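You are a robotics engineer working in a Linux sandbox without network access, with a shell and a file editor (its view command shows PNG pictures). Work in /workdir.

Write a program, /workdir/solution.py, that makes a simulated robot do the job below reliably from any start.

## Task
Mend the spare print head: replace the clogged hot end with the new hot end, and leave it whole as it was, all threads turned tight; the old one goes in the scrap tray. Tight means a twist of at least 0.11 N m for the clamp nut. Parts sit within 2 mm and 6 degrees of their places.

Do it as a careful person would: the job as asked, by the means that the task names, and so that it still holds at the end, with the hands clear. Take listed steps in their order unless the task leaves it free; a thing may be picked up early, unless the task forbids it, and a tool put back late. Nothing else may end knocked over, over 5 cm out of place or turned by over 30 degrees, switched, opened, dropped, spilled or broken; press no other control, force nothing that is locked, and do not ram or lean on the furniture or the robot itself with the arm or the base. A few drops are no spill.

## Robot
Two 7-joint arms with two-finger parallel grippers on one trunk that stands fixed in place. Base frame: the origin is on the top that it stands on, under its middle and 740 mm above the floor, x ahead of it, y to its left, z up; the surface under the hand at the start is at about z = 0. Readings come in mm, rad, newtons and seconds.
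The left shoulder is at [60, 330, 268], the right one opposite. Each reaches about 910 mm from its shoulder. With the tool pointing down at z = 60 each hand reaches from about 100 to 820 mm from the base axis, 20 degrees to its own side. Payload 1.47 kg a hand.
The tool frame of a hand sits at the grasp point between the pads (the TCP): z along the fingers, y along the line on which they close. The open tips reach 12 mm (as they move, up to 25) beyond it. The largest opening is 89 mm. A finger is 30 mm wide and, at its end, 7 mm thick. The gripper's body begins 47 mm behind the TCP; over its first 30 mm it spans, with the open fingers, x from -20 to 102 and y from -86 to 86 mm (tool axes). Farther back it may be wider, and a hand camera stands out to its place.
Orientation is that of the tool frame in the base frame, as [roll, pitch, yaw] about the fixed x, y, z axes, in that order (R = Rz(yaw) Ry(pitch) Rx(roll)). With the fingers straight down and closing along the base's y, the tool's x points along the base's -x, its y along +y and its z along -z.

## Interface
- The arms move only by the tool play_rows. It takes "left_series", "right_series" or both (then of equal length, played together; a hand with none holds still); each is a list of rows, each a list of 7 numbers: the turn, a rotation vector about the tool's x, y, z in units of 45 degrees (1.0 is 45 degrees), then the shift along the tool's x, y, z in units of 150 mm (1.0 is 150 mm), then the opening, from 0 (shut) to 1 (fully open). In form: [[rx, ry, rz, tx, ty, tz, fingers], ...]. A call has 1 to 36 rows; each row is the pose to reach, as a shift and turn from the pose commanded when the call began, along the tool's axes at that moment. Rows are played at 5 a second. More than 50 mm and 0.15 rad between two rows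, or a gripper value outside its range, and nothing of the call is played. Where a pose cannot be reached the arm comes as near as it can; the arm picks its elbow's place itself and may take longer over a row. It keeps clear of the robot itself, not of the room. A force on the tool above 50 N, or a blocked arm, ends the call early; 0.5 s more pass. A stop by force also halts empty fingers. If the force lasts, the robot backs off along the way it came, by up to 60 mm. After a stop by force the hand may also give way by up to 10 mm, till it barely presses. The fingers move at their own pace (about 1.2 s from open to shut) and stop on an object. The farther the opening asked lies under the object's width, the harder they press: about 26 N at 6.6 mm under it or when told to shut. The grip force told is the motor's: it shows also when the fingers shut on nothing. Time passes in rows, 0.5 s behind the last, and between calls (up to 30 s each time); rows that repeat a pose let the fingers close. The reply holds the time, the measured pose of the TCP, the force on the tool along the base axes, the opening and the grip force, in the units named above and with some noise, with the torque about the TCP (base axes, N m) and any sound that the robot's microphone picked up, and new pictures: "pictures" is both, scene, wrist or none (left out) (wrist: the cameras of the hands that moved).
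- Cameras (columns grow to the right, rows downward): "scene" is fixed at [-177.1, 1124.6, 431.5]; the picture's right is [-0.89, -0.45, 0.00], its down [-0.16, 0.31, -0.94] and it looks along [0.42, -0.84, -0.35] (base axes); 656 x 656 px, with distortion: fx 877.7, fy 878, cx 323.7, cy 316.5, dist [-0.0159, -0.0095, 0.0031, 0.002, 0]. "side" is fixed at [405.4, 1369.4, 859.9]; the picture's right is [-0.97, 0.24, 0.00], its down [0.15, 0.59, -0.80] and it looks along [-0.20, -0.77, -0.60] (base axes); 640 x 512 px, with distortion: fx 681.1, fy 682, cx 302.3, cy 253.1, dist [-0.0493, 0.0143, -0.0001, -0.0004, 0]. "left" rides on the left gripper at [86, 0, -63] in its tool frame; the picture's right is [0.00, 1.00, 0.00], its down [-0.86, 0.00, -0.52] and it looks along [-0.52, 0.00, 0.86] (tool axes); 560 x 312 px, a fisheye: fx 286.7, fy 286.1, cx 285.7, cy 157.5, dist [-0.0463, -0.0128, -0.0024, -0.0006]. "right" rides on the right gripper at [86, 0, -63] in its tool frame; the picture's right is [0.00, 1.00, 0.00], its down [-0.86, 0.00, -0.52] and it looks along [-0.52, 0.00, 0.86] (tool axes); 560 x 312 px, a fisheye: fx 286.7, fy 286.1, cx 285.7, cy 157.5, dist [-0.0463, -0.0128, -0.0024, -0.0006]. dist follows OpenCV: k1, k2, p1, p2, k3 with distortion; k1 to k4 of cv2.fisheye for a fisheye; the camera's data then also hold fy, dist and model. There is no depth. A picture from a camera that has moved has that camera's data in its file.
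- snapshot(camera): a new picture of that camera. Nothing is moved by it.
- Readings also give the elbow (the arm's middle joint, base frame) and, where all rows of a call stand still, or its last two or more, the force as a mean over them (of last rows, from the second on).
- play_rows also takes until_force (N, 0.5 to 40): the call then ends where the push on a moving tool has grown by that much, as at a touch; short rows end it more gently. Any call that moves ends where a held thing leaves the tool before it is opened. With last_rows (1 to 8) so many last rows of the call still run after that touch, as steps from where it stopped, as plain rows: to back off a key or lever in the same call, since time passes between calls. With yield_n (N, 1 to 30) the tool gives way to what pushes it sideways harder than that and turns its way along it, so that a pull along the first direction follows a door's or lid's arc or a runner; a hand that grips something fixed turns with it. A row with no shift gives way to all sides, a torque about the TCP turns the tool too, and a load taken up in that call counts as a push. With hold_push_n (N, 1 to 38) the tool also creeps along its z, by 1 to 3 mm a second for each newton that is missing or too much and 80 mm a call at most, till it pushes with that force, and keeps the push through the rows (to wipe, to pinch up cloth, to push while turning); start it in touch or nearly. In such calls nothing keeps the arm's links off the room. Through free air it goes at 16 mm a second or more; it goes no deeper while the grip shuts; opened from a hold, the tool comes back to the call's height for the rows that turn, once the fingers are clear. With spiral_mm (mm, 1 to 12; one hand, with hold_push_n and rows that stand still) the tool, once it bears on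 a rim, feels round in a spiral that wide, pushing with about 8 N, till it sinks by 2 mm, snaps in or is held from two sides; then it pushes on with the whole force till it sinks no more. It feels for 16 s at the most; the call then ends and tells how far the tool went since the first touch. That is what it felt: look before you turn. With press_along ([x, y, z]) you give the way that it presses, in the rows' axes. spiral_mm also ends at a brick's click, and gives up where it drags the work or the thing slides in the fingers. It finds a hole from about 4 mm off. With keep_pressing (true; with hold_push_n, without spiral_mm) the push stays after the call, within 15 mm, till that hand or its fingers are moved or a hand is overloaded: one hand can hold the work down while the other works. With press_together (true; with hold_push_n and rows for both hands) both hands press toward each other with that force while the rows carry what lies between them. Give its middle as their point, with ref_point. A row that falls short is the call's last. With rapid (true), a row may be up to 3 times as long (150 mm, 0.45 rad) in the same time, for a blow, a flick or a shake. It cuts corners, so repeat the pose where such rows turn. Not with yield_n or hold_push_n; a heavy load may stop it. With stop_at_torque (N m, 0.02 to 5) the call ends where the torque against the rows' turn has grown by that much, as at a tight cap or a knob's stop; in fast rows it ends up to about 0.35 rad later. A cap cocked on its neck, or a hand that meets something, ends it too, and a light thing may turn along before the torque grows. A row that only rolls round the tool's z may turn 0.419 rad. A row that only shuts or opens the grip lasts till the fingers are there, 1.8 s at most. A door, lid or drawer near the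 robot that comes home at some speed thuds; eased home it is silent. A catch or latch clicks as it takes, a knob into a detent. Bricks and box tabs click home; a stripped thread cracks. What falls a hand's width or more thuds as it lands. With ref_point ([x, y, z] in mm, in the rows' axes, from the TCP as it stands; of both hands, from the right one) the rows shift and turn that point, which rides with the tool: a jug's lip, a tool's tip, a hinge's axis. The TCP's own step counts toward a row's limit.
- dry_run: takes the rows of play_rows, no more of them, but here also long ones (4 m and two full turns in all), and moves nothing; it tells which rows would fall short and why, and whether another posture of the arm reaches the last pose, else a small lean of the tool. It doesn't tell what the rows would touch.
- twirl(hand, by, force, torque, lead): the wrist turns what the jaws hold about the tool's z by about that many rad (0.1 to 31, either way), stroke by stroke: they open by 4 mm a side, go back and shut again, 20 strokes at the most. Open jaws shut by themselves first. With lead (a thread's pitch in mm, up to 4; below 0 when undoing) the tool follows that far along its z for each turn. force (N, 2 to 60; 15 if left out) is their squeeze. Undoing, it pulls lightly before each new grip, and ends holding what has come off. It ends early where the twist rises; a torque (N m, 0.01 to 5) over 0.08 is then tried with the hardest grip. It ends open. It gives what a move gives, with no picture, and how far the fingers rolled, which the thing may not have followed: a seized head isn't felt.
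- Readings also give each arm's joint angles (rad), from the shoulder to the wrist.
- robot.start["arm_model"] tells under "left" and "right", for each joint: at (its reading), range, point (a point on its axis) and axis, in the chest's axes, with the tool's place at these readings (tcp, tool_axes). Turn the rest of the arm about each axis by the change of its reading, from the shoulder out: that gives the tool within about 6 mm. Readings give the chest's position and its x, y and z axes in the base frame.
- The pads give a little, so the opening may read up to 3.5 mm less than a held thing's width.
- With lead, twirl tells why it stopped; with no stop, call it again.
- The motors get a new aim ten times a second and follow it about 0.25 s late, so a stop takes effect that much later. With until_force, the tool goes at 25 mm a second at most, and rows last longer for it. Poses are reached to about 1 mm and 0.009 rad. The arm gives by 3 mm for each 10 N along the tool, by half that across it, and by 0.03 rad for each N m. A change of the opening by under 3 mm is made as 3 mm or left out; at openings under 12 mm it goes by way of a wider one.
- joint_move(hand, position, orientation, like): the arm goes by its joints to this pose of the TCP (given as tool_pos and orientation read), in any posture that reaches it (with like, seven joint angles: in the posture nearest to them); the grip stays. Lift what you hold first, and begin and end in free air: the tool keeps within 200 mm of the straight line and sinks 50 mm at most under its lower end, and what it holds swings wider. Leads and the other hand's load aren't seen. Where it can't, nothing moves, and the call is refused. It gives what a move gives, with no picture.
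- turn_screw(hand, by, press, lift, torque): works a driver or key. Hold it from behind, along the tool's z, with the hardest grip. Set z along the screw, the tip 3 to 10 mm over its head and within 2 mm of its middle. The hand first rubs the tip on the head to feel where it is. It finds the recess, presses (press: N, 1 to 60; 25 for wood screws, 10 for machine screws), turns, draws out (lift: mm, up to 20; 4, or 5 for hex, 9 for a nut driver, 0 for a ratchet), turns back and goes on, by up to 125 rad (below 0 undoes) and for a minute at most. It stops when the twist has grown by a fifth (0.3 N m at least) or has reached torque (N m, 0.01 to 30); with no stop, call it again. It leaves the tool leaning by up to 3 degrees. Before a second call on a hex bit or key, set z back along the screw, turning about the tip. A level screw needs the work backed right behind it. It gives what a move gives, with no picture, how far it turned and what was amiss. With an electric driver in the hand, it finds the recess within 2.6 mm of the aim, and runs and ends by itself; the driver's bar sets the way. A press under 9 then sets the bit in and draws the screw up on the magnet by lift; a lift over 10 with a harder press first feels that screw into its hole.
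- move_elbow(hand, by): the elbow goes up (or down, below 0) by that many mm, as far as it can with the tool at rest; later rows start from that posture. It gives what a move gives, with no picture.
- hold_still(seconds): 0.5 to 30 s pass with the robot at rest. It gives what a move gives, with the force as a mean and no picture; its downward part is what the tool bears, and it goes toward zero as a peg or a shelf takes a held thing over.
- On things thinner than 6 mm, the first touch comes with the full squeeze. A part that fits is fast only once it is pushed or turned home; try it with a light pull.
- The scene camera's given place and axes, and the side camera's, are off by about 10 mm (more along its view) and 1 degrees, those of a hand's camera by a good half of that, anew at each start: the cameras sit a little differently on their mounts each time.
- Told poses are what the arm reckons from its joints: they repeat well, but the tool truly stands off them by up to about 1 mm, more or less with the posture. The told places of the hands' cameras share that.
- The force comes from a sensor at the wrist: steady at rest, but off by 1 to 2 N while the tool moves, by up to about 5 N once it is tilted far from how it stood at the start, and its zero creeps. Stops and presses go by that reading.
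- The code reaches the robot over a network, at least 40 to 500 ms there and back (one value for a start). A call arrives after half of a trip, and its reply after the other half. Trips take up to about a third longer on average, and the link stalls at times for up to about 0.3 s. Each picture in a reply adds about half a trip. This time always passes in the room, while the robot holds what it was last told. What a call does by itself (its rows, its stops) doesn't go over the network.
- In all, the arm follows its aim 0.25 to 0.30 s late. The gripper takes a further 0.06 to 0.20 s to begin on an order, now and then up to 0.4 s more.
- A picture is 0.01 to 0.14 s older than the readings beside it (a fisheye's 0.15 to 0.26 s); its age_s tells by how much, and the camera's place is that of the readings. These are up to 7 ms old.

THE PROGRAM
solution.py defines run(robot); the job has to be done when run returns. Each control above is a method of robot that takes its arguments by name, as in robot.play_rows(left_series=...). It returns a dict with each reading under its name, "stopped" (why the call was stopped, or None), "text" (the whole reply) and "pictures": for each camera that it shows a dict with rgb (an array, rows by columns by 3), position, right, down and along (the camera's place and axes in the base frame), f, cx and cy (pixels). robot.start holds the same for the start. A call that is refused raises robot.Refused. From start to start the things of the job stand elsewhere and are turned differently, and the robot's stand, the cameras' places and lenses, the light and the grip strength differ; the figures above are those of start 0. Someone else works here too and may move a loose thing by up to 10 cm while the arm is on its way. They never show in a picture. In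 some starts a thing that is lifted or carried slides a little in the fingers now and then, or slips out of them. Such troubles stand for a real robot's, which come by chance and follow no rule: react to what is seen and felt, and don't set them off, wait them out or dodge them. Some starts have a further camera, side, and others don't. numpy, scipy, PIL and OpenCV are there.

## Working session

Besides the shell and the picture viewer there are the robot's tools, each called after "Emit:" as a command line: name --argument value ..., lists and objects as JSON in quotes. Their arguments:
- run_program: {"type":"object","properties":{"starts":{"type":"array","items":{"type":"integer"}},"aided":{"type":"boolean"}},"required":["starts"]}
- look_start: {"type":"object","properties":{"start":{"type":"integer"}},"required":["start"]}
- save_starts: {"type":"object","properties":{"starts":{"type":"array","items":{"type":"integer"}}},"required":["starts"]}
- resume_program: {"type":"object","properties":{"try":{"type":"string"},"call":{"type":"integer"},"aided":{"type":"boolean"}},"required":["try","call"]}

Start 0 reads:
time: 0.0
left_tool_pos: [68.4, 730.3, 373.0]
left_orientation: [-3.142, 0.0, -3.141]
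left_wrist_force: [0.0, 0.0, 0.0]
left_moment: [0.0, 0.0, 0.0]
left_grip_width: 88.7
left_grip_force: 0.1
left_joint angles: [-1.522, -0.253, -0.024, 1.888, -0.005, 1.506, 1.597]
left_elbow: [58.1, 307.0, 565.2]
right_tool_pos: [390.4, 32.4, 331.6]
right_orientation: [3.141, 0.0, 3.142]
right_wrist_force: [0.0, -0.2, -0.2]
right_moment: [0.02, 0.0, 0.0]
right_grip_width: 88.7
right_grip_force: 0.1
right_joint angles: [0.759, 0.038, 0.073, 1.698, -0.003, 1.403, -2.307]
right_elbow: [102.9, -283.1, 558.9]
chest position: [-0.1, -0.0, 267.9]
chest axes: [[1.0, 0.0, 0.0], [0.0, 1.0, 0.0], [0.0, 0.0, 1.0]]
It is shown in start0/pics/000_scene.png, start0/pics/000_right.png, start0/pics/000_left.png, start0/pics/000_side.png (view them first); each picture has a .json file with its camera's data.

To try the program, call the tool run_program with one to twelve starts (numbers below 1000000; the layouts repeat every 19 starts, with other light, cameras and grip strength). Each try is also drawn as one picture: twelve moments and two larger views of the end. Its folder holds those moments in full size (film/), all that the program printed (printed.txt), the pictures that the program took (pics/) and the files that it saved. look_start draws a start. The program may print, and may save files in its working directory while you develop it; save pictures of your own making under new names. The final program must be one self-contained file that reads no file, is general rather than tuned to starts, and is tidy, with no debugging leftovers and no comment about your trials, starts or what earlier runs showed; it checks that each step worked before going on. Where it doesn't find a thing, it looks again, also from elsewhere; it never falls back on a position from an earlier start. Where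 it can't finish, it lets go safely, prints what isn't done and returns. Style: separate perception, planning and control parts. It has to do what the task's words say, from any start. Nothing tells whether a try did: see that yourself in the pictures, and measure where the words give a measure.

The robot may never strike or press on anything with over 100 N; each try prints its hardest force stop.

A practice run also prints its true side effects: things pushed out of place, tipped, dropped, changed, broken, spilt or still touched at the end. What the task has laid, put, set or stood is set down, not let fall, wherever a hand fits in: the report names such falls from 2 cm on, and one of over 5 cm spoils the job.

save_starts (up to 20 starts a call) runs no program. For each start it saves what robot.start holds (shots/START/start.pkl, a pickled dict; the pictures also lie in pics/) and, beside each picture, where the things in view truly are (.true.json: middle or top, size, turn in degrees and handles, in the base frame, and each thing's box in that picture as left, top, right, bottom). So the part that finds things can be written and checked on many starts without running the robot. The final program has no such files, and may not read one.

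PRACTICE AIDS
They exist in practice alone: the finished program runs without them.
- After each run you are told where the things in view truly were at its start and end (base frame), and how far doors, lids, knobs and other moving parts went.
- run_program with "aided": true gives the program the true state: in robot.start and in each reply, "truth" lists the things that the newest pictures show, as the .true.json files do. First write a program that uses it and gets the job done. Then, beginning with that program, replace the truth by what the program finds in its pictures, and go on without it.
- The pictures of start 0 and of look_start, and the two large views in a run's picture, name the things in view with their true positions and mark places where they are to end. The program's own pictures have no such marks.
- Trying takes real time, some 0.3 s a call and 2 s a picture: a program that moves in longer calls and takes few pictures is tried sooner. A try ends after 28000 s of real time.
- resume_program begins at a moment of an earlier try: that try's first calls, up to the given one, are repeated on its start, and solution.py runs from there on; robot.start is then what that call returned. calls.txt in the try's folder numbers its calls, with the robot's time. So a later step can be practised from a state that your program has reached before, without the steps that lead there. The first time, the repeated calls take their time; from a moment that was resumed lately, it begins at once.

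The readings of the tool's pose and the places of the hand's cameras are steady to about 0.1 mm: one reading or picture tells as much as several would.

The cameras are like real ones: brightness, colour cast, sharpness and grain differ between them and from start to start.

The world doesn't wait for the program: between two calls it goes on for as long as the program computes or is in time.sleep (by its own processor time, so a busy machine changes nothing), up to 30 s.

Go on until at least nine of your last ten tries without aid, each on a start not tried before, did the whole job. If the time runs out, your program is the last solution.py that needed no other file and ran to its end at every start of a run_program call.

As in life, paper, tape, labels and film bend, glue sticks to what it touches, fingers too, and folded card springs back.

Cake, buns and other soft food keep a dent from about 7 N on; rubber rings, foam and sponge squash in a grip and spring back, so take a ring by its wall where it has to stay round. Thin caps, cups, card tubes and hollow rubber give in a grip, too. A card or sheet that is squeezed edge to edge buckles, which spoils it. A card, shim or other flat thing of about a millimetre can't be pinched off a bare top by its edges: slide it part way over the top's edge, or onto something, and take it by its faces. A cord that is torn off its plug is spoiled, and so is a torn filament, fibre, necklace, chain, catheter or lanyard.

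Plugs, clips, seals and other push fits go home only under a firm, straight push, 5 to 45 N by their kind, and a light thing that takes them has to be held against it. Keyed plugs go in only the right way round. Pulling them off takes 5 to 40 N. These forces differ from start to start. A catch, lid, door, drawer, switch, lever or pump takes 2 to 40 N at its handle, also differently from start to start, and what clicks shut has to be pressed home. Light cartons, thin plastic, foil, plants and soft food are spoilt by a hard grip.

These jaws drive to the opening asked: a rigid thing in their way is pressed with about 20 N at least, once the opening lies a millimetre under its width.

```bash
cd /workdir && ls -laR . | head -60 && for f in start0/pics/*.json; do echo $f; cat $f; echo; done; nproc; free -g; python3 -V; pip list 2>/dev/null
```

```text
.:
total 16
drwxr-xr-x  4 agent agent 4096 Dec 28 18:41 .
drwxr-xr-x 22 root  root  4096 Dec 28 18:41 ..
drwxr-xr-x  2 agent agent 4096 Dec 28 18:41 pics
drwxr-xr-x  3 agent agent 4096 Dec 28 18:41 start0

./pics:
total 8
drwxr-xr-x 2 agent agent 4096 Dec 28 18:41 .
drwxr-xr-x 4 agent agent 4096 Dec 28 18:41 ..

./start0:
total 12
drwxr-xr-x 3 agent agent 4096 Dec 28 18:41 .
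drwxr-xr-x 4 agent agent 4096 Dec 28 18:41 ..
drwxr-xr-x 2 agent agent 4096 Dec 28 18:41 pics

./start0/pics:
total 1620
drwxr-xr-x 2 agent agent   4096 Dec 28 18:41 .
drwxr-xr-x 3 agent agent   4096 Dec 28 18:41 ..
-rw-r--r-- 1 agent agent    271 Jan  1  1970 000_left.json
-rw-r--r-- 1 agent agent 214111 Jan  1  1970 000_left.png
-rw-r--r-- 1 agent agent    269 Jan  1  1970 000_right.json
-rw-r--r-- 1 agent agent 271622 Jan  1  1970 000_right.png
-rw-r--r-- 1 agent agent    276 Jan  1  1970 000_scene.json
-rw-r--r-- 1 agent agent 638939 Jan  1  1970 000_scene.png
-rw-r--r-- 1 agent agent    275 Jan  1  1970 000_side.json
-rw-r--r-- 1 agent agent 502989 Jan  1  1970 000_side.png
start0/pics/000_left.json
{"position": [-18.6, 729.3, 436.2], "right": [0.0003, 1.0, -0.0004], "down": [0.855, -0.0001, 0.5188], "along": [0.5188, -0.0005, -0.855], "f": 286.7, "cx": 285.7, "cy": 157.5, "fy": 286.1, "dist": [-0.0463, -0.0128, -0.0024, -0.0006], "model": "fisheye", "age_s": 0.198}
start0/pics/000_right.json
{"position": [304.0, 32.3, 394.8], "right": [0.0003, 1.0, -0.001], "down": [0.8549, 0.0002, 0.5188], "along": [0.5188, -0.001, -0.8549], "f": 286.7, "cx": 285.7, "cy": 157.5, "fy": 286.1, "dist": [-0.0463, -0.0128, -0.0024, -0.0006], "model": "fisheye", "age_s": 0.193}
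start0/pics/000_scene.json
{"position": [-177.1, 1124.6, 431.5], "right": [-0.8935, -0.4491, 0.0], "down": [-0.1572, 0.3128, -0.9367], "along": [0.4207, -0.8369, -0.3501], "f": 877.7, "cx": 323.7, "cy": 316.5, "fy": 878.0, "dist": [-0.0159, -0.0095, 0.0031, 0.002, 0], "model": "radial", "age_s": 0.057}
start0/pics/000_side.json
{"position": [405.4, 1369.4, 859.9], "right": [-0.9696, 0.2448, 0.0], "down": [0.1478, 0.5852, -0.7973], "along": [-0.1952, -0.773, -0.6036], "f": 681.1, "cx": 302.3, "cy": 253.1, "fy": 682.0, "dist": [-0.0493, 0.0143, -0.0001, -0.0004, 0], "model": "radial", "age_s": 0.035}
2
               total        used        free      shared  buff/cache   available
Mem:               3           0           3           0           0           3
Swap:              0           0           0
Python 3.13.15
```

View /workdir/start0/pics/000_scene.png

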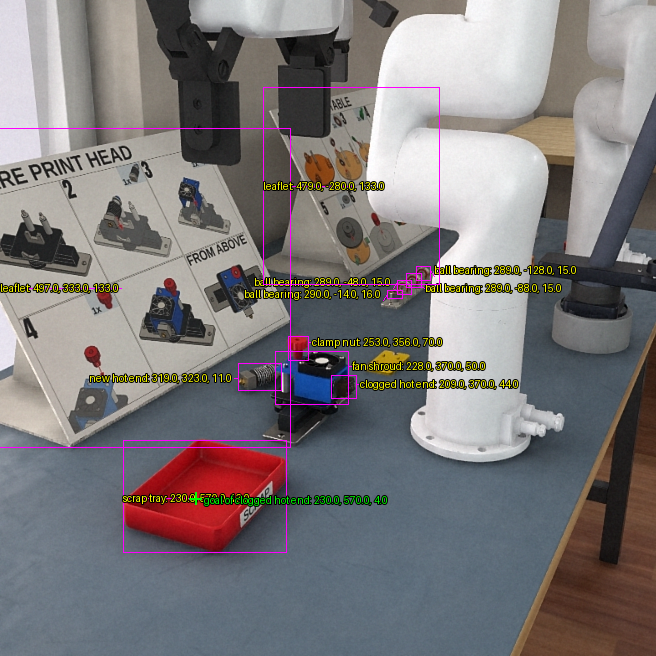

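View /workdir/start0/pics/000_right.png

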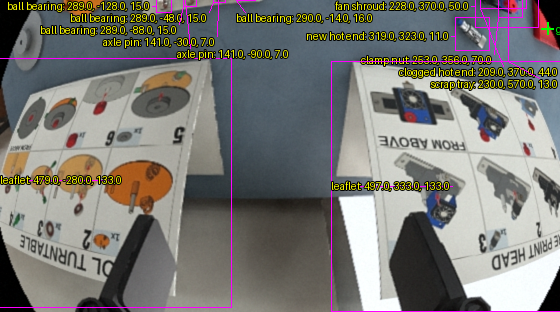

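View /workdir/start0/pics/000_left.png

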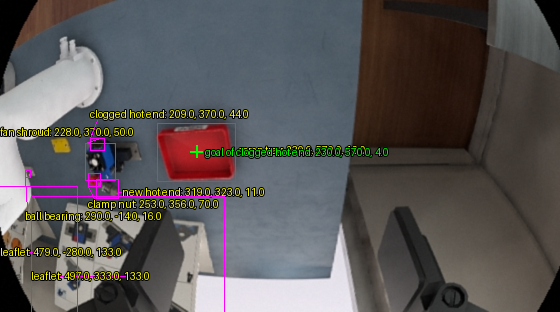

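View /workdir/start0/pics/000_side.png

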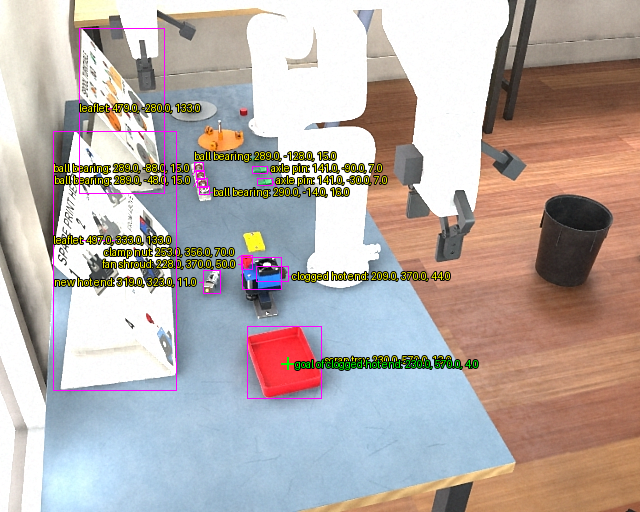

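Emit:
save_starts --starts '[0,1,2,3,4,5,6,7,8,9,10,11,12,13,14,15,16,17,18]'

```text
shots/0: start.pkl, pics/000_scene.true.json, pics/000_right.true.json, pics/000_left.true.json, pics/000_side.true.json
shots/1: start.pkl, pics/000_scene.true.json, pics/000_right.true.json, pics/000_left.true.json, pics/000_side.true.json
shots/2: start.pkl, pics/000_scene.true.json, pics/000_right.true.json, pics/000_left.true.json, pics/000_side.true.json
shots/3: start.pkl, pics/000_scene.true.json, pics/000_right.true.json, pics/000_left.true.json, pics/000_side.true.json
shots/4: start.pkl, pics/000_scene.true.json, pics/000_right.true.json, pics/000_left.true.json, pics/000_side.true.json
shots/5: start.pkl, pics/000_scene.true.json, pics/000_right.true.json, pics/000_left.true.json, pics/000_side.true.json
shots/6: start.pkl, pics/000_scene.true.json, pics/000_right.true.json, pics/000_left.true.json, pics/000_side.true.json
shots/7: start.pkl, pics/000_scene.true.json, pics/000_right.true.json, pics/000_left.true.json, pics/000_side.true.json
shots/8: start.pkl, pics/000_scene.true.json, pics/000_right.true.json, pics/000_left.true.json, pics/000_side.true.json
shots/9: start.pkl, pics/000_scene.true.json, pics/000_right.true.json, pics/000_left.true.json, pics/000_side.true.json
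shots/10: start.pkl, pics/000_scene.true.json, pics/000_right.true.json, pics/000_left.true.json, pics/000_side.true.json
shots/11: start.pkl, pics/000_scene.true.json, pics/000_right.true.json, pics/000_left.true.json, pics/000_side.true.json
shots/12: start.pkl, pics/000_scene.true.json, pics/000_right.true.json, pics/000_left.true.json, pics/000_side.true.json
shots/13: start.pkl, pics/000_scene.true.json, pics/000_right.true.json, pics/000_left.true.json, pics/000_side.true.json
shots/14: start.pkl, pics/000_scene.true.json, pics/000_right.true.json, pics/000_left.true.json, pics/000_side.true.json
shots/15: start.pkl, pics/000_scene.true.json, pics/000_right.true.json, pics/000_left.true.json, pics/000_side.true.json
shots/16: start.pkl, pics/000_scene.true.json, pics/000_right.true.json, pics/000_left.true.json, pics/000_side.true.json
shots/17: start.pkl, pics/000_scene.true.json, pics/000_right.true.json, pics/000_left.true.json, pics/000_side.true.json
shots/18: start.pkl, pics/000_scene.true.json, pics/000_right.true.json, pics/000_left.true.json, pics/000_side.true.json
```

```bash
cd /workdir && ls -R shots | head -40; python3 -c "import numpy, scipy, cv2, PIL; print(numpy.__version__, scipy.__version__, cv2.__version__, PIL.__version__)"; python3 -c "import matplotlib; print(matplotlib.__version__)"
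```

```text
shots:
0
1
10
11
12
13
14
15
16
17
18
2
3
4
5
6
7
8
9

shots/0:
pics
start.pkl

shots/0/pics:
000_left.json
000_left.png
000_left.true.json
000_right.json
000_right.png
000_right.true.json
000_scene.json
000_scene.png
000_scene.true.json
000_side.json
000_side.png
000_side.true.json

shots/1:
2.3.5 1.16.1 4.12.0 12.3.0Traceback (most recent call last):
  File "<string>", line 1, in <module>
    import matplotlib; print(matplotlib.__version__)
    ^^^^^^^^^^^^^^^^^
ModuleNotFoundError: No module named 'matplotlib'
```

```bash
cd /workdir && cat shots/0/pics/000_scene.true.json; echo; python3 -c "
import pickle
s=pickle.load(open('shots/0/start.pkl','rb'))
for k,v in s.items():
    if k=='pictures':
        for c,p in v.items(): print(c,{a:(b if a!='rgb' else b.shape) for a,b in p.items()})
    else: print(k, v)
"
```

```text
{"time_s": 0.0, "things": [{"name": "new hot end", "centre": [319.0, 323.0, 11.0], "size": [22.0, 67.0, 22.0], "yaw": 154.0, "tilt": 0, "foot_top_z": [0.0, 22.0], "box": [238, 363, 281, 390]}, {"name": "fan shroud", "centre": [228.0, 370.0, 50.0], "size": [44.0, 66.0, 38.0], "yaw": -90.0, "tilt": 0, "foot_top_z": [31.0, 69.0], "box": [275, 351, 348, 404]}, {"name": "clamp nut", "centre": [253.0, 356.0, 70.0], "size": [21.0, 21.0, 22.0], "yaw": -90.0, "tilt": 0, "foot_top_z": [59.0, 81.0], "box": [288, 336, 308, 360]}, {"name": "clogged hot end", "centre": [209.0, 370.0, 44.0], "size": [22.0, 67.0, 22.0], "yaw": -90.0, "tilt": 0, "foot_top_z": [33.0, 55.0], "box": [331, 375, 356, 398]}, {"name": "scrap", "top": [230.0, 570.0, 4.0], "size": [124.0, 94.0], "yaw": -87.0}, {"name": "ball bearing", "centre": [290.0, -14.0, 16.0], "size": [22.0, 22.0, 7.0], "yaw": -90.0, "tilt": 0, "foot_top_z": [12.0, 19.0], "box": [387, 290, 402, 298]}, {"name":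 "ball bearing", "centre": [289.0, -48.0, 15.0], "size": [22.0, 22.0, 7.0], "yaw": 0.0, "tilt": 90, "foot_top_z": [3.0, 27.0], "box": [397, 280, 411, 294]}, {"name": "ball bearing", "centre": [289.0, -88.0, 15.0], "size": [22.0, 22.0, 7.0], "yaw": 0.0, "tilt": 90, "foot_top_z": [3.0, 27.0], "box": [406, 273, 421, 287]}, {"name": "ball bearing", "centre": [289.0, -128.0, 15.0], "size": [22.0, 22.0, 7.0], "yaw": 0.0, "tilt": 90, "foot_top_z": [3.0, 27.0], "box": [416, 266, 430, 280]}, {"name": "leaflet", "centre": [497.0, 333.0, 133.0], "size": [420.0, 193.0, 265.0], "yaw": -93.0, "tilt": 0, "foot_top_z": [0.0, 265.0], "box": [-17, 128, 290, 447]}, {"name": "leaflet", "centre": [479.0, -280.0, 133.0], "size": [420.0, 193.0, 265.0], "yaw": -90.0, "tilt": 0, "foot_top_z": [0.0, 265.0], "box": [263, 87, 439, 284]}, {"name": "axle pin", "centre": [141.0, -30.0, 7.0], "size": [14.0, 16.0, 35.0], "yaw": -170.0, "tilt": 90, "foot_top_z": [0.0, 14.0]}, {"name": "axle pin", "centre": [141.0, -90.0, 7.0], "size": [14.0, 16.0, 35.0], "yaw": -175.0, "tilt": 90, "foot_top_z": [0.0, 14.0]}, {"name": "scrap tray", "centre": [230.0, 570.0, 13.0], "size": [130.0, 100.0, 25.0], "yaw": -87.0, "tilt": 0, "foot_top_z": [0.0, 25.0], "box": [123, 440, 286, 552]}]}
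stopped None
text time: 0.0
left_tool_pos: [68.4, 730.3, 373.0]
left_orientation: [-3.142, 0.0, -3.141]
left_wrist_force: [0.0, 0.0, 0.0]
left_moment: [0.0, 0.0, 0.0]
left_grip_width: 88.7
left_grip_force: 0.1
left_joint angles: [-1.522, -0.253, -0.024, 1.888, -0.005, 1.506, 1.597]
left_elbow: [58.1, 307.0, 565.2]
right_tool_pos: [390.4, 32.4, 331.6]
right_orientation: [3.141, 0.0, 3.142]
right_wrist_force: [0.0, -0.2, -0.2]
right_moment: [0.02, 0.0, 0.0]
right_grip_width: 88.7
right_grip_force: 0.1
right_joint angles: [0.759, 0.038, 0.073, 1.698, -0.003, 1.403, -2.307]
right_elbow: [102.9, -283.1, 558.9]
chest position: [-0.1, -0.0, 267.9]
chest axes: [[1.0, 0.0, 0.0], [0.0, 1.0, 0.0], [0.0, 0.0, 1.0]]
time 0.0
left_tool_pos [68.4, 730.3, 373.0]
left_orientation [-3.142, 0.0, -3.141]
left_wrist_force [0.0, 0.0, 0.0]
left_moment [0.0, 0.0, 0.0]
left_grip_width 88.7
left_grip_force 0.1
left_joint angles [-1.522, -0.253, -0.024, 1.888, -0.005, 1.506, 1.597]
left_elbow [58.1, 307.0, 565.2]
right_tool_pos [390.4, 32.4, 331.6]
right_orientation [3.141, 0.0, 3.142]
right_wrist_force [0.0, -0.2, -0.2]
right_moment [0.02, 0.0, 0.0]
right_grip_width 88.7
right_grip_force 0.1
right_joint angles [0.759, 0.038, 0.073, 1.698, -0.003, 1.403, -2.307]
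right_elbow [102.9, -283.1, 558.9]
chest position [-0.1, -0.0, 267.9]
chest axes [[1.0, 0.0, 0.0], [0.0, 1.0, 0.0], [0.0, 0.0, 1.0]]
scene {'position': array([-177.1, 1124.6,  431.5]), 'right': array([-0.8935, -0.4491,  0.    ]), 'down': array([-0.1572,  0.3128, -0.9367]), 'along': array([ 0.4207, -0.8369, -0.3501]), 'f': 877.7, 'cx': 323.7, 'cy': 316.5, 'fy': 878.0, 'dist': array([-0.0159, -0.0095,  0.0031,  0.002 ,  0.    ]), 'model': 'radial', 'age_s': 0.057, 'rgb': (656, 656, 3)}
right {'position': array([304. ,  32.3, 394.8]), 'right': array([ 3.e-04,  1.e+00, -1.e-03]), 'down': array([8.549e-01, 2.000e-04, 5.188e-01]), 'along': array([ 0.5188, -0.001 , -0.8549]), 'f': 286.7, 'cx': 285.7, 'cy': 157.5, 'fy': 286.1, 'dist': array([-0.0463, -0.0128, -0.0024, -0.0006]), 'model': 'fisheye', 'age_s': 0.193, 'rgb': (312, 560, 3)}
left {'position': array([-18.6, 729.3, 436.2]), 'right': array([ 3.e-04,  1.e+00, -4.e-04]), 'down': array([ 8.550e-01, -1.000e-04,  5.188e-01]), 'along': array([ 5.188e-01, -5.000e-04, -8.550e-01]), 'f': 286.7, 'cx': 285.7, 'cy': 157.5, 'fy': 286.1, 'dist': array([-0.0463, -0.0128, -0.0024, -0.0006]), 'model': 'fisheye', 'age_s': 0.198, 'rgb': (312, 560, 3)}
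side {'position': array([ 405.4, 1369.4,  859.9]), 'right': array([-0.9696,  0.2448,  0.    ]), 'down': array([ 0.1478,  0.5852, -0.7973]), 'along': array([-0.1952, -0.773 , -0.6036]), 'f': 681.1, 'cx': 302.3, 'cy': 253.1, 'fy': 682.0, 'dist': array([-0.0493,  0.0143, -0.0001, -0.0004,  0.    ]), 'model': 'radial', 'age_s': 0.035, 'rgb': (512, 640, 3)}
arm_model {'left': {'at': [-1.52193, -0.25342, -0.02391, 1.88914, -0.00541, 1.50535, 1.5968], 'range': [[-3.05433, 3.05433], [-2.02458, 2.05949], [-3.05433, 3.05433], [-0.05236, 3.15905], [-3.05433, 3.05433], [-1.65806, 3.10669], [-3.05433, 3.05433]], 'point': [[60.0, 330.0, 0.0], [60.0, 330.0, 0.0], [56.4, 256.6, 283.7], [57.6, 307.4, 296.8], [66.2, 654.1, 351.9], [66.2, 654.1, 351.9], [68.2, 730.1, 255.0]], 'axis': [[0.0, 0.0, -1.0], [-0.9988, 0.0488, 0.0], [0.0122, 0.2505, -0.9681], [-0.9997, 0.0257, -0.006], [-0.026, -0.9976, 0.0649], [-0.9997, 0.026, -0.0005], [-0.0005, -0.0005, 1.0]], 'slides': [False, False, False, False, False, False, False], 'tcp': [68.3, 730.2, 105.2], 'tool_axes': [[-1.0, 0.0, -0.0005], [0.0, 1.0, 0.0005], [0.0005, 0.0005, -1.0]]}, 'right': {'at': [0.75974, 0.0384, 0.07365, 1.6989, -0.00332, 1.40412, -2.30767], 'range': [[-3.05433, 3.05433], [-2.02458, 2.05949], [-3.05433, 3.05433], [-0.05236, 3.15905], [-3.05433, 3.05433], [-1.65806, 3.10669], [-3.05433, 3.05433]], 'point': [[60.0, -330.0, 0.0], [60.0, -330.0, 0.0], [68.2, -322.2, 292.8], [103.4, -283.4, 290.8], [339.3, -23.9, 310.5], [339.3, -23.9, 310.5], [390.4, 32.3, 213.5]], 'axis': [[0.0, 0.0, 1.0], [-0.6887, 0.725, 0.0], [0.0279, 0.0265, 0.9993], [-0.7401, 0.6724, 0.0028], [0.6628, 0.7302, -0.1657], [-0.7405, 0.672, -0.0004], [0.0005, -0.0001, -1.0]], 'slides': [False, False, False, False, False, False, False], 'tcp': [390.4, 32.3, 63.7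], 'tool_axes': [[-1.0, 0.0, -0.0005], [0.0, 1.0, -0.0001], [0.0005, -0.0001, -1.0]]}}
```

```bash
cd /workdir && cat > tools_list.py <<'E'
import pickle, json, glob
for i in range(19):
    s=pickle.load(open(f'shots/{i}/start.pkl','rb'))
    th={}
    for f in glob.glob(f'shots/{i}/pics/*.true.json'):
        for t in json.load(open(f))['things']:
            k=(t['name'],tuple(t.get('centre',t.get('top'))))
            th[k]=t
    print('==',i,list(s['pictures']),s['left_tool_pos'],s['left_orientation'],s['right_tool_pos'],s['right_orientation'],s['chest position'], s['pictures']['scene']['position'], s['pictures']['scene']['along'])
    for k,t in sorted(th.items()):
        if t['name'] in('ball bearing','axle pin','scrap'): continue
        print('    ',t['name'],t.get('centre',t.get('top')),t['size'],t['yaw'],t.get('tilt'))
E
python3 tools_list.py
```

```text
== 0 ['scene', 'right', 'left', 'side'] [68.4, 730.3, 373.0] [-3.142, 0.0, -3.141] [390.4, 32.4, 331.6] [3.141, 0.0, 3.142] [-0.1, -0.0, 267.9] [-177.1 1124.6  431.5] [ 0.4207 -0.8369 -0.3501]
     clamp nut [253.0, 356.0, 70.0] [21.0, 21.0, 22.0] -90.0 0
     clogged hot end [209.0, 370.0, 44.0] [22.0, 67.0, 22.0] -90.0 0
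     fan shroud [228.0, 370.0, 50.0] [44.0, 66.0, 38.0] -90.0 0
     leaflet [479.0, -280.0, 133.0] [420.0, 193.0, 265.0] -90.0 0
     leaflet [497.0, 333.0, 133.0] [420.0, 193.0, 265.0] -93.0 0
     new hot end [319.0, 323.0, 11.0] [22.0, 67.0, 22.0] 154.0 0
     scrap tray [230.0, 570.0, 13.0] [130.0, 100.0, 25.0] -87.0 0
== 1 ['scene', 'right', 'left', 'side'] [68.4, 730.4, 265.3] [-3.141, 0.0, 3.141] [455.1, 83.1, 299.6] [3.14, 0.0, -3.14] [0.1, 0.0, 268.0] [-117.8   54.6  773.9] [ 0.2715  0.3506 -0.8963]
     clamp nut [253.0, 356.0, 70.0] [21.0, 21.0, 22.0] -90.0 0
     clogged hot end [209.0, 370.0, 44.0] [22.0, 67.0, 22.0] -90.0 0
     fan shroud [228.0, 370.0, 50.0] [44.0, 66.0, 38.0] -90.0 0
     leaflet [448.0, 431.0, 133.0] [420.0, 193.0, 265.0] -101.0 0
     leaflet [479.0, -280.0, 133.0] [420.0, 193.0, 265.0] -90.0 0
     new hot end [196.0, 146.0, 11.0] [22.0, 67.0, 22.0] 154.0 2
     scrap tray [230.0, 570.0, 13.0] [130.0, 100.0, 25.0] -87.0 0
== 2 ['scene', 'right', 'left', 'side'] [315.7, -55.0, 373.7] [-3.14, 0.0, 3.139] [357.4, -404.5, 351.1] [-3.141, 0.0, 3.141] [-0.2, 0.2, 268.0] [-569.9   19.   304.7] [ 0.9123 -0.3648 -0.186 ]
     clamp nut [139.0, -135.0, 70.0] [21.0, 21.0, 22.0] -45.0 0
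     clogged hot end [99.0, -156.0, 44.0] [22.0, 67.0, 22.0] -45.0 0
     fan shroud [112.0, -143.0, 50.0] [44.0, 66.0, 38.0] -45.0 0
     leaflet [353.0, -9.0, 133.0] [420.0, 193.0, 265.0] -46.0 0
     new hot end [362.0, -245.0, 11.0] [22.0, 67.0, 22.0] 88.0 0
== 3 ['scene', 'right', 'left', 'side'] [68.3, 730.4, 287.4] [3.14, 0.0, 3.141] [462.4, 22.4, 298.6] [-3.141, 0.0, 3.141] [-0.0, -0.0, 268.0] [-323.8 1043.2  384.4] [ 0.6173 -0.745  -0.2529]
     clamp nut [253.0, 356.0, 70.0] [21.0, 21.0, 22.0] -90.0 0
     clogged hot end [209.0, 370.0, 44.0] [22.0, 67.0, 22.0] -90.0 0
     fan shroud [228.0, 370.0, 50.0] [44.0, 66.0, 38.0] -90.0 0
     leaflet [479.0, -280.0, 133.0] [420.0, 193.0, 265.0] -90.0 0
     new hot end [305.0, 193.0, 11.0] [22.0, 67.0, 22.0] -97.0 0
     scrap tray [230.0, 570.0, 13.0] [130.0, 100.0, 25.0] -87.0 0
== 4 ['scene', 'right', 'left', 'side'] [68.5, 730.3, 347.4] [-3.142, 0.0, -3.142] [389.1, 44.6, 286.6] [3.141, 0.0, -3.141] [0.1, -0.0, 268.1] [-522.7 1263.6  609.2] [ 0.5816 -0.7274 -0.3642]
     clamp nut [253.0, 356.0, 70.0] [21.0, 21.0, 22.0] -90.0 0
     clogged hot end [209.0, 370.0, 44.0] [22.0, 67.0, 22.0] -90.0 0
     fan shroud [228.0, 370.0, 50.0] [44.0, 66.0, 38.0] -90.0 0
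     leaflet [413.0, 430.0, 133.0] [420.0, 193.0, 265.0] -85.0 0
     leaflet [479.0, -280.0, 133.0] [420.0, 193.0, 265.0] -90.0 0
     new hot end [235.0, 264.0, 11.0] [22.0, 67.0, 22.0] 48.0 0
     scrap tray [230.0, 570.0, 13.0] [130.0, 100.0, 25.0] -87.0 0
== 5 ['scene', 'right', 'left', 'side'] [439.1, 474.5, 295.2] [-3.141, 0.002, 3.14] [456.4, 76.1, 276.6] [-3.142, 0.0, 3.142] [0.0, 0.1, 267.9] [ 262.5 -468.2  419.2] [-0.0774  0.9527 -0.2939]
     clamp nut [253.0, 256.0, 70.0] [21.0, 21.0, 22.0] -90.0 0
     clogged hot end [209.0, 270.0, 44.0] [22.0, 67.0, 22.0] -90.0 0
     fan shroud [228.0, 270.0, 50.0] [44.0, 66.0, 38.0] -90.0 0
     leaflet [494.0, 332.0, 133.0] [420.0, 193.0, 265.0] -94.0 0
     new hot end [133.0, 208.0, 11.0] [22.0, 67.0, 22.0] -176.0 0
     scrap tray [230.0, 470.0, 13.0] [130.0, 100.0, 25.0] -87.0 0
== 6 ['scene', 'right', 'left', 'side'] [319.3, -28.3, 368.0] [-3.142, 0.0, 3.142] [323.1, -425.3, 368.5] [3.141, 0.0, -3.141] [-0.0, 0.0, 268.0] [-905.7 -170.3  570.7] [ 0.9332 -0.0292 -0.3581]
     clamp nut [139.0, -64.0, 70.0] [21.0, 21.0, 22.0] -45.0 0
     clogged hot end [99.0, -85.0, 44.0] [22.0, 67.0, 22.0] -45.0 0
     fan shroud [112.0, -72.0, 50.0] [44.0, 66.0, 38.0] -45.0 0
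     leaflet [340.0, 17.0, 133.0] [420.0, 193.0, 265.0] -49.0 0
     new hot end [307.0, -278.0, 11.0] [22.0, 67.0, 22.0] 18.0 0
     turntable base [559.0, -544.0, 30.0] [122.0, 122.0, 60.0] -45.0 0
== 7 ['scene', 'right', 'left', 'side'] [453.8, 452.2, 292.7] [3.141, -0.002, 3.14] [460.7, 39.4, 338.9] [-3.139, 0.0, 3.142] [-0.1, 0.1, 268.0] [ 721.9 -505.6  412.8] [-0.6596  0.6926 -0.292 ]
     clamp nut [97.0, 94.0, 70.0] [21.0, 21.0, 22.0] 90.0 0
     clogged hot end [141.0, 80.0, 44.0] [22.0, 67.0, 22.0] 90.0 0
     fan shroud [122.0, 80.0, 50.0] [44.0, 66.0, 38.0] 90.0 0
     new hot end [40.0, 95.0, 11.0] [22.0, 67.0, 22.0] 95.0 0
== 8 ['scene', 'right', 'left', 'side'] [186.2, 710.1, 368.8] [-3.141, 0.0, 3.142] [387.0, 62.5, 354.4] [3.142, 0.0, 3.14] [-0.2, 0.1, 267.9] [-110.  1162.2  345.5] [ 0.3545 -0.914  -0.1976]
     clamp nut [253.0, 256.0, 70.0] [21.0, 21.0, 22.0] -90.0 0
     clogged hot end [209.0, 270.0, 44.0] [22.0, 67.0, 22.0] -90.0 0
     fan shroud [228.0, 270.0, 50.0] [44.0, 66.0, 38.0] -90.0 0
     leaflet [507.0, 354.0, 133.0] [420.0, 193.0, 265.0] -88.0 0
     new hot end [332.0, 197.0, 11.0] [22.0, 67.0, 22.0] -133.0 0
     scrap tray [230.0, 470.0, 13.0] [130.0, 100.0, 25.0] -87.0 0
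== 9 ['scene', 'right', 'left', 'side'] [323.9, 473.3, 373.2] [3.142, 0.0, -3.14] [462.2, 17.4, 338.6] [-3.142, 0.0, 3.141] [-0.0, -0.1, 267.9] [ 202.  -546.7  450.2] [ 0.0892  0.9442 -0.3171]
     clamp nut [253.0, 156.0, 70.0] [21.0, 21.0, 22.0] -90.0 0
     clogged hot end [209.0, 170.0, 44.0] [22.0, 67.0, 22.0] -90.0 0
     fan shroud [228.0, 170.0, 50.0] [44.0, 66.0, 38.0] -90.0 0
     leaflet [453.0, 274.0, 133.0] [420.0, 193.0, 265.0] -75.0 0
     new hot end [117.0, 197.0, 11.0] [22.0, 67.0, 22.0] 85.0 0
     scrap tray [230.0, 370.0, 13.0] [130.0, 100.0, 25.0] -87.0 0
== 10 ['scene', 'right', 'left', 'side'] [360.2, 513.1, 326.8] [-3.141, 0.0, 3.141] [384.2, 75.6, 312.5] [3.141, 0.002, 3.141] [0.1, -0.0, 267.9] [-186.8 -341.3  500.6] [ 0.4787  0.7793 -0.4044]
     clamp nut [253.0, 256.0, 70.0] [21.0, 21.0, 22.0] -90.0 0
     clogged hot end [209.0, 270.0, 44.0] [22.0, 67.0, 22.0] -90.0 0
     fan shroud [228.0, 270.0, 50.0] [44.0, 66.0, 38.0] -90.0 0
     leaflet [505.0, 291.0, 133.0] [420.0, 193.0, 265.0] -89.0 0
     new hot end [338.0, 214.0, 11.0] [22.0, 67.0, 22.0] 96.0 0
     scrap tray [133.0, 184.0, 13.0] [130.0, 100.0, 25.0] -102.0 0
== 11 ['scene', 'right', 'left', 'side'] [68.2, 730.5, 334.1] [3.141, 0.0, -3.142] [389.5, 39.5, 281.1] [3.142, 0.0, 3.141] [0.1, 0.1, 268.2] [-372.  1427.   409.9] [ 0.4582 -0.8613 -0.2194]
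     clamp nut [253.0, 356.0, 70.0] [21.0, 21.0, 22.0] -90.0 0
     clogged hot end [209.0, 370.0, 44.0] [22.0, 67.0, 22.0] -90.0 0
     fan shroud [228.0, 370.0, 50.0] [44.0, 66.0, 38.0] -90.0 0
     leaflet [403.0, 442.0, 133.0] [420.0, 193.0, 265.0] -90.0 0
     leaflet [479.0, -280.0, 133.0] [420.0, 193.0, 265.0] -90.0 0
     new hot end [238.0, 272.0, 11.0] [22.0, 67.0, 22.0] -47.0 0
     scrap tray [230.0, 570.0, 13.0] [130.0, 100.0, 25.0] -87.0 0
== 12 ['scene', 'right', 'left', 'side'] [68.2, 730.7, 363.3] [3.141, 0.0, 3.142] [462.6, 10.2, 301.9] [-3.141, 0.0, -3.142] [0.2, -0.1, 268.0] [-971.7 1475.8  871.8] [ 0.6164 -0.6812 -0.3951]
     clamp nut [253.0, 356.0, 70.0] [21.0, 21.0, 22.0] -90.0 0
     clogged hot end [209.0, 370.0, 44.0] [22.0, 67.0, 22.0] -90.0 0
     fan shroud [228.0, 370.0, 50.0] [44.0, 66.0, 38.0] -90.0 0
     leaflet [479.0, -280.0, 133.0] [420.0, 193.0, 265.0] -90.0 0
     new hot end [18.0, 179.0, 11.0] [22.0, 67.0, 22.0] 64.0 0
     scrap tray [230.0, 570.0, 13.0] [130.0, 100.0, 25.0] -87.0 0
== 13 ['scene', 'right', 'left', 'side'] [332.7, 491.3, 346.8] [-3.14, 0.0, -3.142] [462.0, 7.3, 316.7] [-3.142, 0.0, -3.14] [0.0, 0.0, 268.2] [-210.3  928.3  415.4] [ 0.5189 -0.7942 -0.3161]
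     clamp nut [253.0, 256.0, 70.0] [21.0, 21.0, 22.0] -90.0 0
     clogged hot end [209.0, 270.0, 44.0] [22.0, 67.0, 22.0] -90.0 0
     fan shroud [228.0, 270.0, 50.0] [44.0, 66.0, 38.0] -90.0 0
     leaflet [467.0, 298.0, 133.0] [420.0, 193.0, 265.0] -81.0 0
     new hot end [274.0, 343.0, 11.0] [22.0, 67.0, 22.0] 47.0 0
     scrap tray [230.0, 470.0, 13.0] [130.0, 100.0, 25.0] -87.0 0
== 14 ['scene', 'right', 'left', 'side'] [396.5, 504.3, 282.9] [-3.142, 0.0, 3.14] [500.6, 35.1, 299.1] [3.14, 0.0, -3.141] [-0.1, -0.2, 267.9] [ 193.9 1090.2  432.1] [ 0.0168 -0.9368 -0.3495]
     clamp nut [253.0, 256.0, 70.0] [21.0, 21.0, 22.0] -90.0 0
     clogged hot end [209.0, 270.0, 44.0] [22.0, 67.0, 22.0] -90.0 0
     fan shroud [228.0, 270.0, 50.0] [44.0, 66.0, 38.0] -90.0 0
     leaflet [447.0, 289.0, 133.0] [420.0, 193.0, 265.0] -76.0 0
     new hot end [141.0, 140.0, 11.0] [22.0, 67.0, 22.0] -3.0 0
     scrap tray [230.0, 470.0, 13.0] [130.0, 100.0, 25.0] -87.0 0
== 15 ['scene', 'right', 'left', 'side'] [321.2, 333.2, 363.2] [-3.141, 0.0, -3.141] [462.9, -2.3, 333.8] [3.14, 0.002, -3.142] [0.0, 0.1, 267.9] [ 480.5 -654.2  335.8] [-0.3593  0.9055 -0.2256]
     clamp nut [97.0, 94.0, 70.0] [21.0, 21.0, 22.0] 90.0 0
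     clogged hot end [141.0, 80.0, 44.0] [22.0, 67.0, 22.0] 90.0 0
     fan shroud [122.0, 80.0, 50.0] [44.0, 66.0, 38.0] 90.0 0
     new hot end [237.0, 64.0, 11.0] [22.0, 67.0, 22.0] -5.0 0
== 16 ['scene', 'right', 'left', 'side'] [186.4, 710.6, 265.2] [3.14, 0.0, 3.14] [455.2, 83.5, 276.7] [-3.141, 0.0, 3.14] [-0.1, 0.1, 268.0] [-210.8 1060.6  486.5] [ 0.4776 -0.7984 -0.3668]
     clamp nut [253.0, 306.0, 70.0] [21.0, 21.0, 22.0] -90.0 0
     clogged hot end [209.0, 320.0, 44.0] [22.0, 67.0, 22.0] -90.0 0
     fan shroud [228.0, 320.0, 50.0] [44.0, 66.0, 38.0] -90.0 0
     leaflet [500.0, 389.0, 133.0] [420.0, 193.0, 265.0] -92.0 0
     new hot end [286.0, 204.0, 11.0] [22.0, 67.0, 22.0] -33.0 0
     scrap tray [230.0, 520.0, 13.0] [130.0, 100.0, 25.0] -87.0 0
== 17 ['scene', 'right', 'left', 'side'] [331.7, 490.8, 274.0] [-3.141, 0.0, -3.142] [462.2, 24.3, 338.9] [-3.142, 0.0, 3.142] [-0.1, -0.0, 267.8] [ 136.  1055.7  500.1] [ 0.0414 -0.8991 -0.4357]
     clamp nut [253.0, 256.0, 70.0] [21.0, 21.0, 22.0] -90.0 0
     clogged hot end [209.0, 270.0, 44.0] [22.0, 67.0, 22.0] -90.0 0
     fan shroud [228.0, 270.0, 50.0] [44.0, 66.0, 38.0] -90.0 0
     leaflet [453.0, 266.0, 133.0] [420.0, 193.0, 265.0] -74.0 0
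     new hot end [157.0, 155.0, 11.0] [22.0, 67.0, 22.0] -115.0 0
     scrap tray [230.0, 470.0, 13.0] [130.0, 100.0, 25.0] -87.0 0
== 18 ['scene', 'right', 'left', 'side'] [351.3, 301.9, 338.5] [3.14, 0.0, -3.14] [462.9, -8.8, 266.5] [3.141, 0.0, 3.142] [0.0, -0.0, 268.0] [ 621.  -613.5  320. ] [-0.5402  0.8207 -0.186 ]
     clamp nut [97.0, 94.0, 70.0] [21.0, 21.0, 22.0] 90.0 0
     clogged hot end [141.0, 80.0, 44.0] [22.0, 67.0, 22.0] 90.0 0
     fan shroud [122.0, 80.0, 50.0] [44.0, 66.0, 38.0] 90.0 0
     new hot end [220.0, 137.0, 11.0] [22.0, 67.0, 22.0] -67.0 0
     scrap tray [120.0, -120.0, 13.0] [130.0, 100.0, 25.0] 93.0 0
```

```bash
cd /workdir && mkdir -p v && python3 -c "
import pickle,cv2,numpy as np
ims=[]
for i in range(19):
    s=pickle.load(open(f'shots/{i}/start.pkl','rb'))
    im=s['pictures']['scene']['rgb'][:,:,::-1].copy()
    print(i,im.shape,s['pictures']['left']['rgb'].shape)
    im=cv2.resize(im,(400,400),interpolation=cv2.INTER_AREA)
    cv2.putText(im,str(i),(5,25),0,1,(0,255,255),2)
    ims.append(im)
ims.append(ims[0]*0)
cv2.imwrite('v/all_scene.jpg',np.vstack([np.hstack(ims[r*5:r*5+5]) for r in range(4)]))
"
```

```text
0 (656, 656, 3) (312, 560, 3)
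1 (656, 656, 3) (312, 560, 3)
2 (656, 656, 3) (312, 560, 3)
3 (656, 656, 3) (312, 560, 3)
4 (656, 656, 3) (312, 560, 3)
5 (656, 656, 3) (312, 560, 3)
6 (656, 656, 3) (312, 560, 3)
7 (656, 656, 3) (312, 560, 3)
8 (656, 656, 3) (312, 560, 3)
9 (656, 656, 3) (312, 560, 3)
10 (656, 656, 3) (312, 560, 3)
11 (656, 656, 3) (312, 560, 3)
12 (656, 656, 3) (312, 560, 3)
13 (656, 656, 3) (312, 560, 3)
14 (656, 656, 3) (312, 560, 3)
15 (656, 656, 3) (312, 560, 3)
16 (656, 656, 3) (312, 560, 3)
17 (656, 656, 3) (312, 560, 3)
18 (656, 656, 3) (312, 560, 3)
```

View /workdir/v/all_scene.jpg

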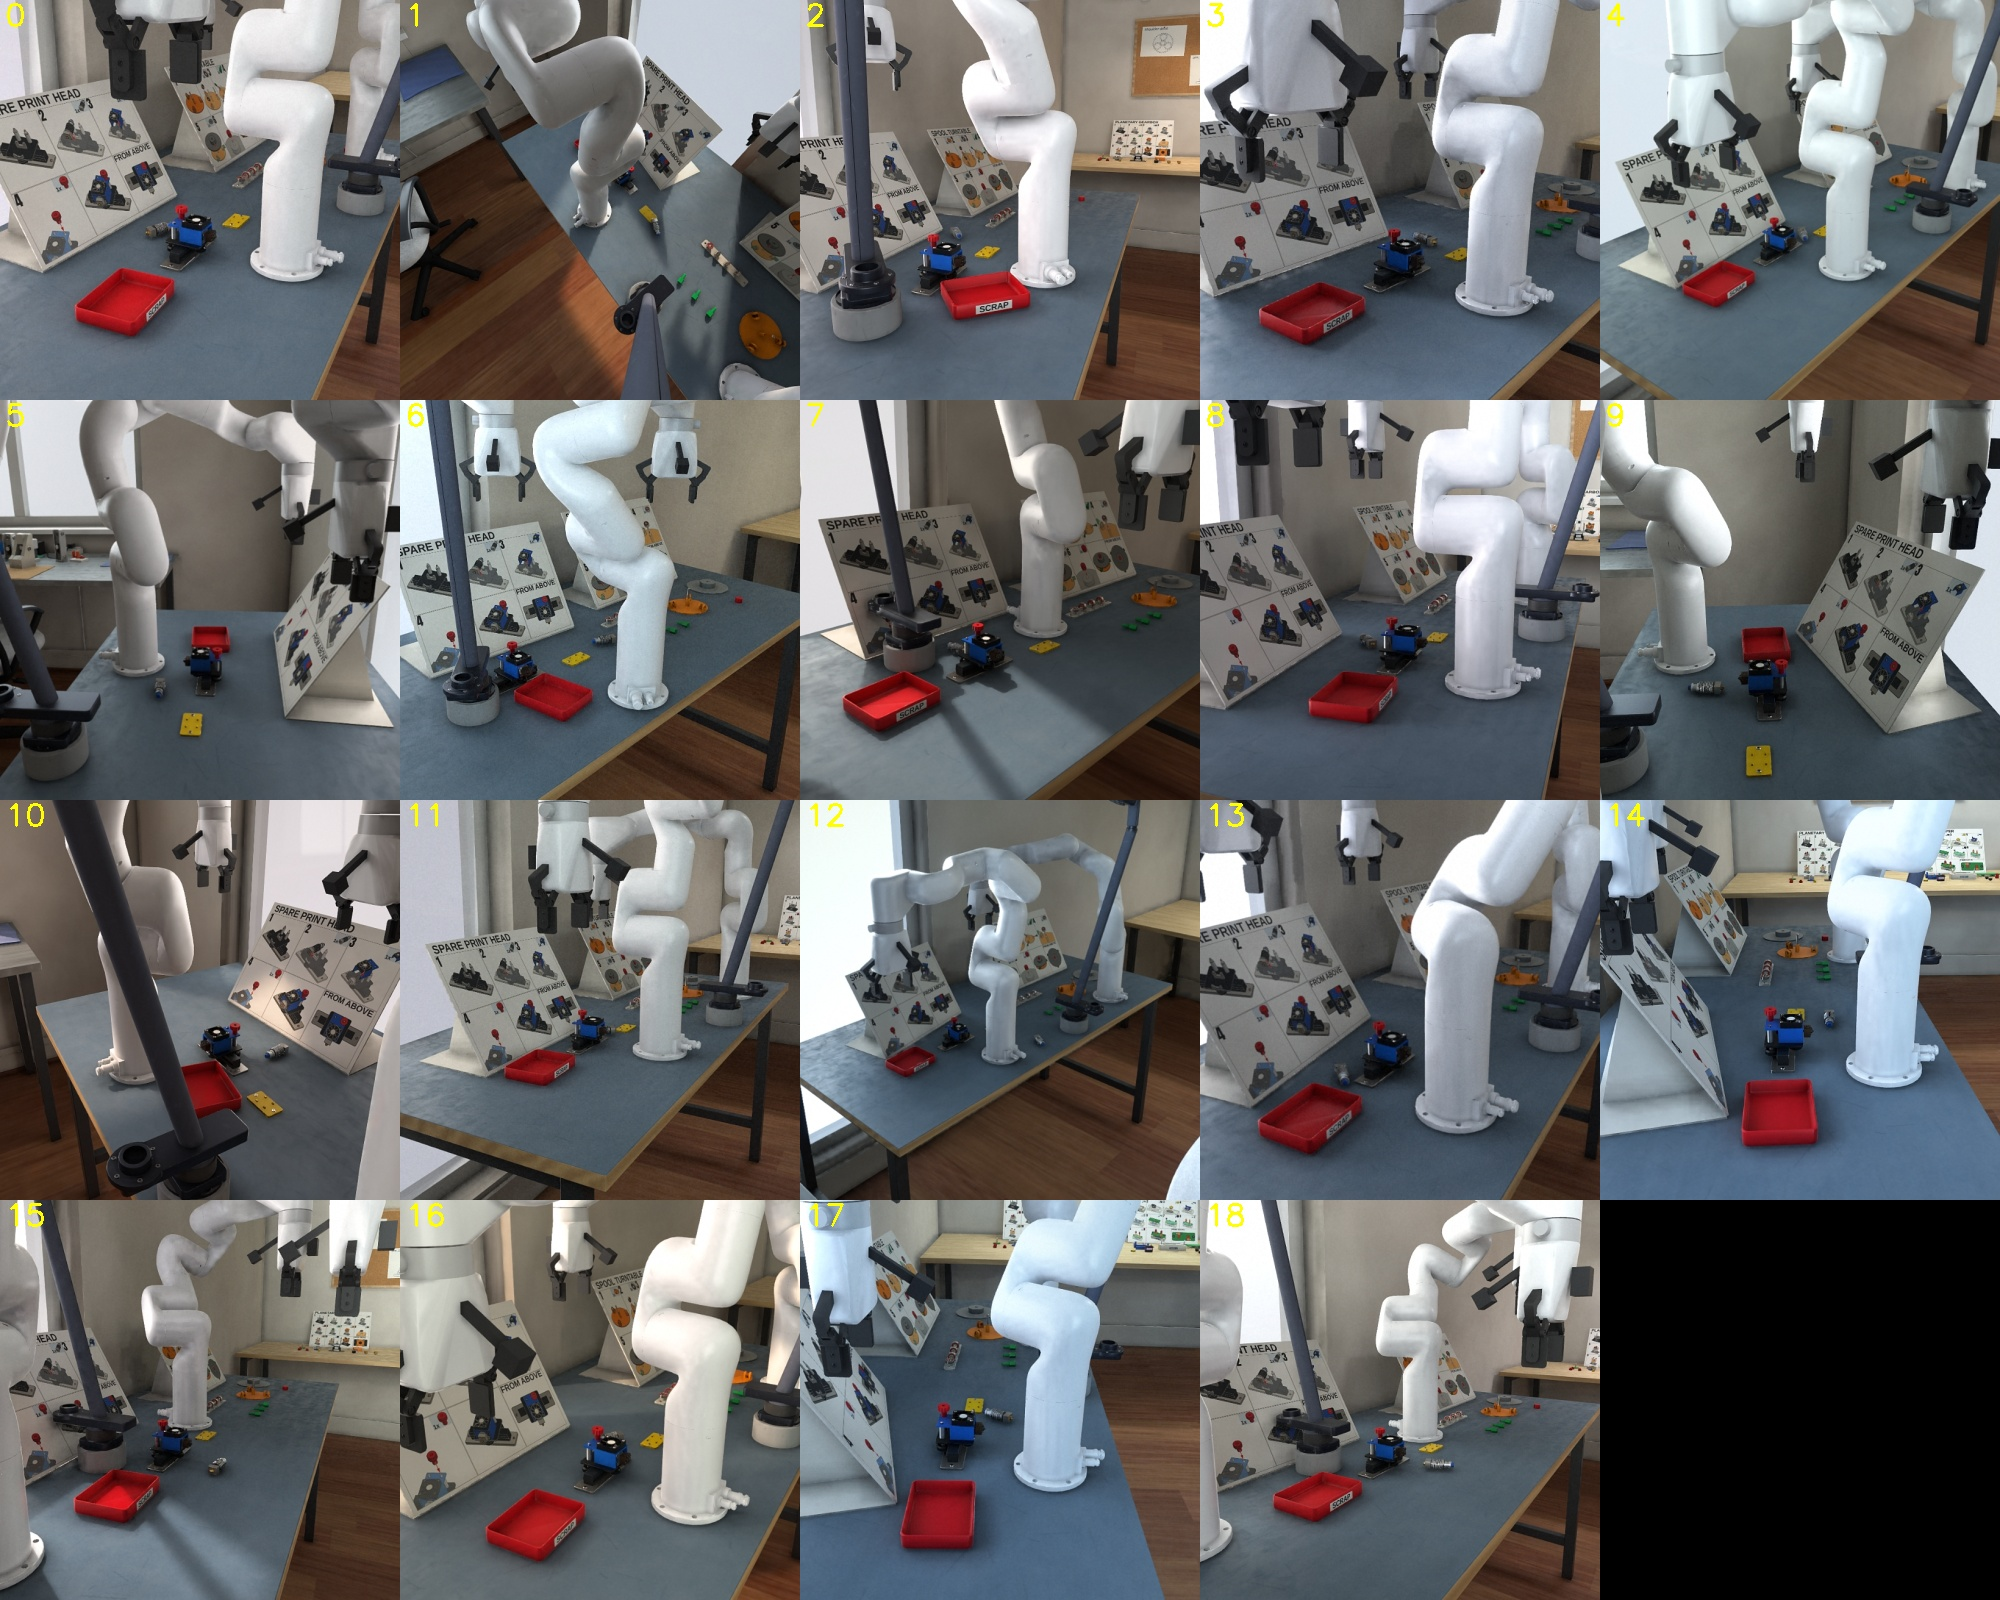

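```bash
cd /workdir && python3 -c "
import pickle,cv2,numpy as np
def g(i,c): return pickle.load(open(f'shots/{i}/start.pkl','rb'))['pictures'][c]['rgb'][:,:,::-1].copy()
a=cv2.resize(g(0,'scene')[120:460,0:360],None,fx=3,fy=3,interpolation=cv2.INTER_CUBIC)
b=cv2.resize(g(10,'scene')[150:490,296:656],None,fx=3,fy=3,interpolation=cv2.INTER_CUBIC)
cv2.imwrite('v/leaf.jpg',np.hstack([a,b]))
import json
ims=[]
for i in [0,2,3,5,7,8,9,10,13,14,15,16,17,18,6]:
    im=g(i,'scene')
    t=[t for t in json.load(open(f'shots/{i}/pics/000_scene.true.json'))['things'] if t['name']=='fan shroud'][0]
    b=t['box'];cx,cy=(b[0]+b[2])//2,(b[1]+b[3])//2+10
    ims.append(cv2.resize(cv2.getRectSubPix(im,(130,130),(cx,cy)),(400,400),interpolation=cv2.INTER_CUBIC))
M=np.vstack([np.hstack(ims[r*5:r*5+5]) for r in range(3)])
M=(255*(M/255.)**0.7).astype(np.uint8)
cv2.imwrite('v/heads.jpg',M)
"
```

```text
(no output)
```

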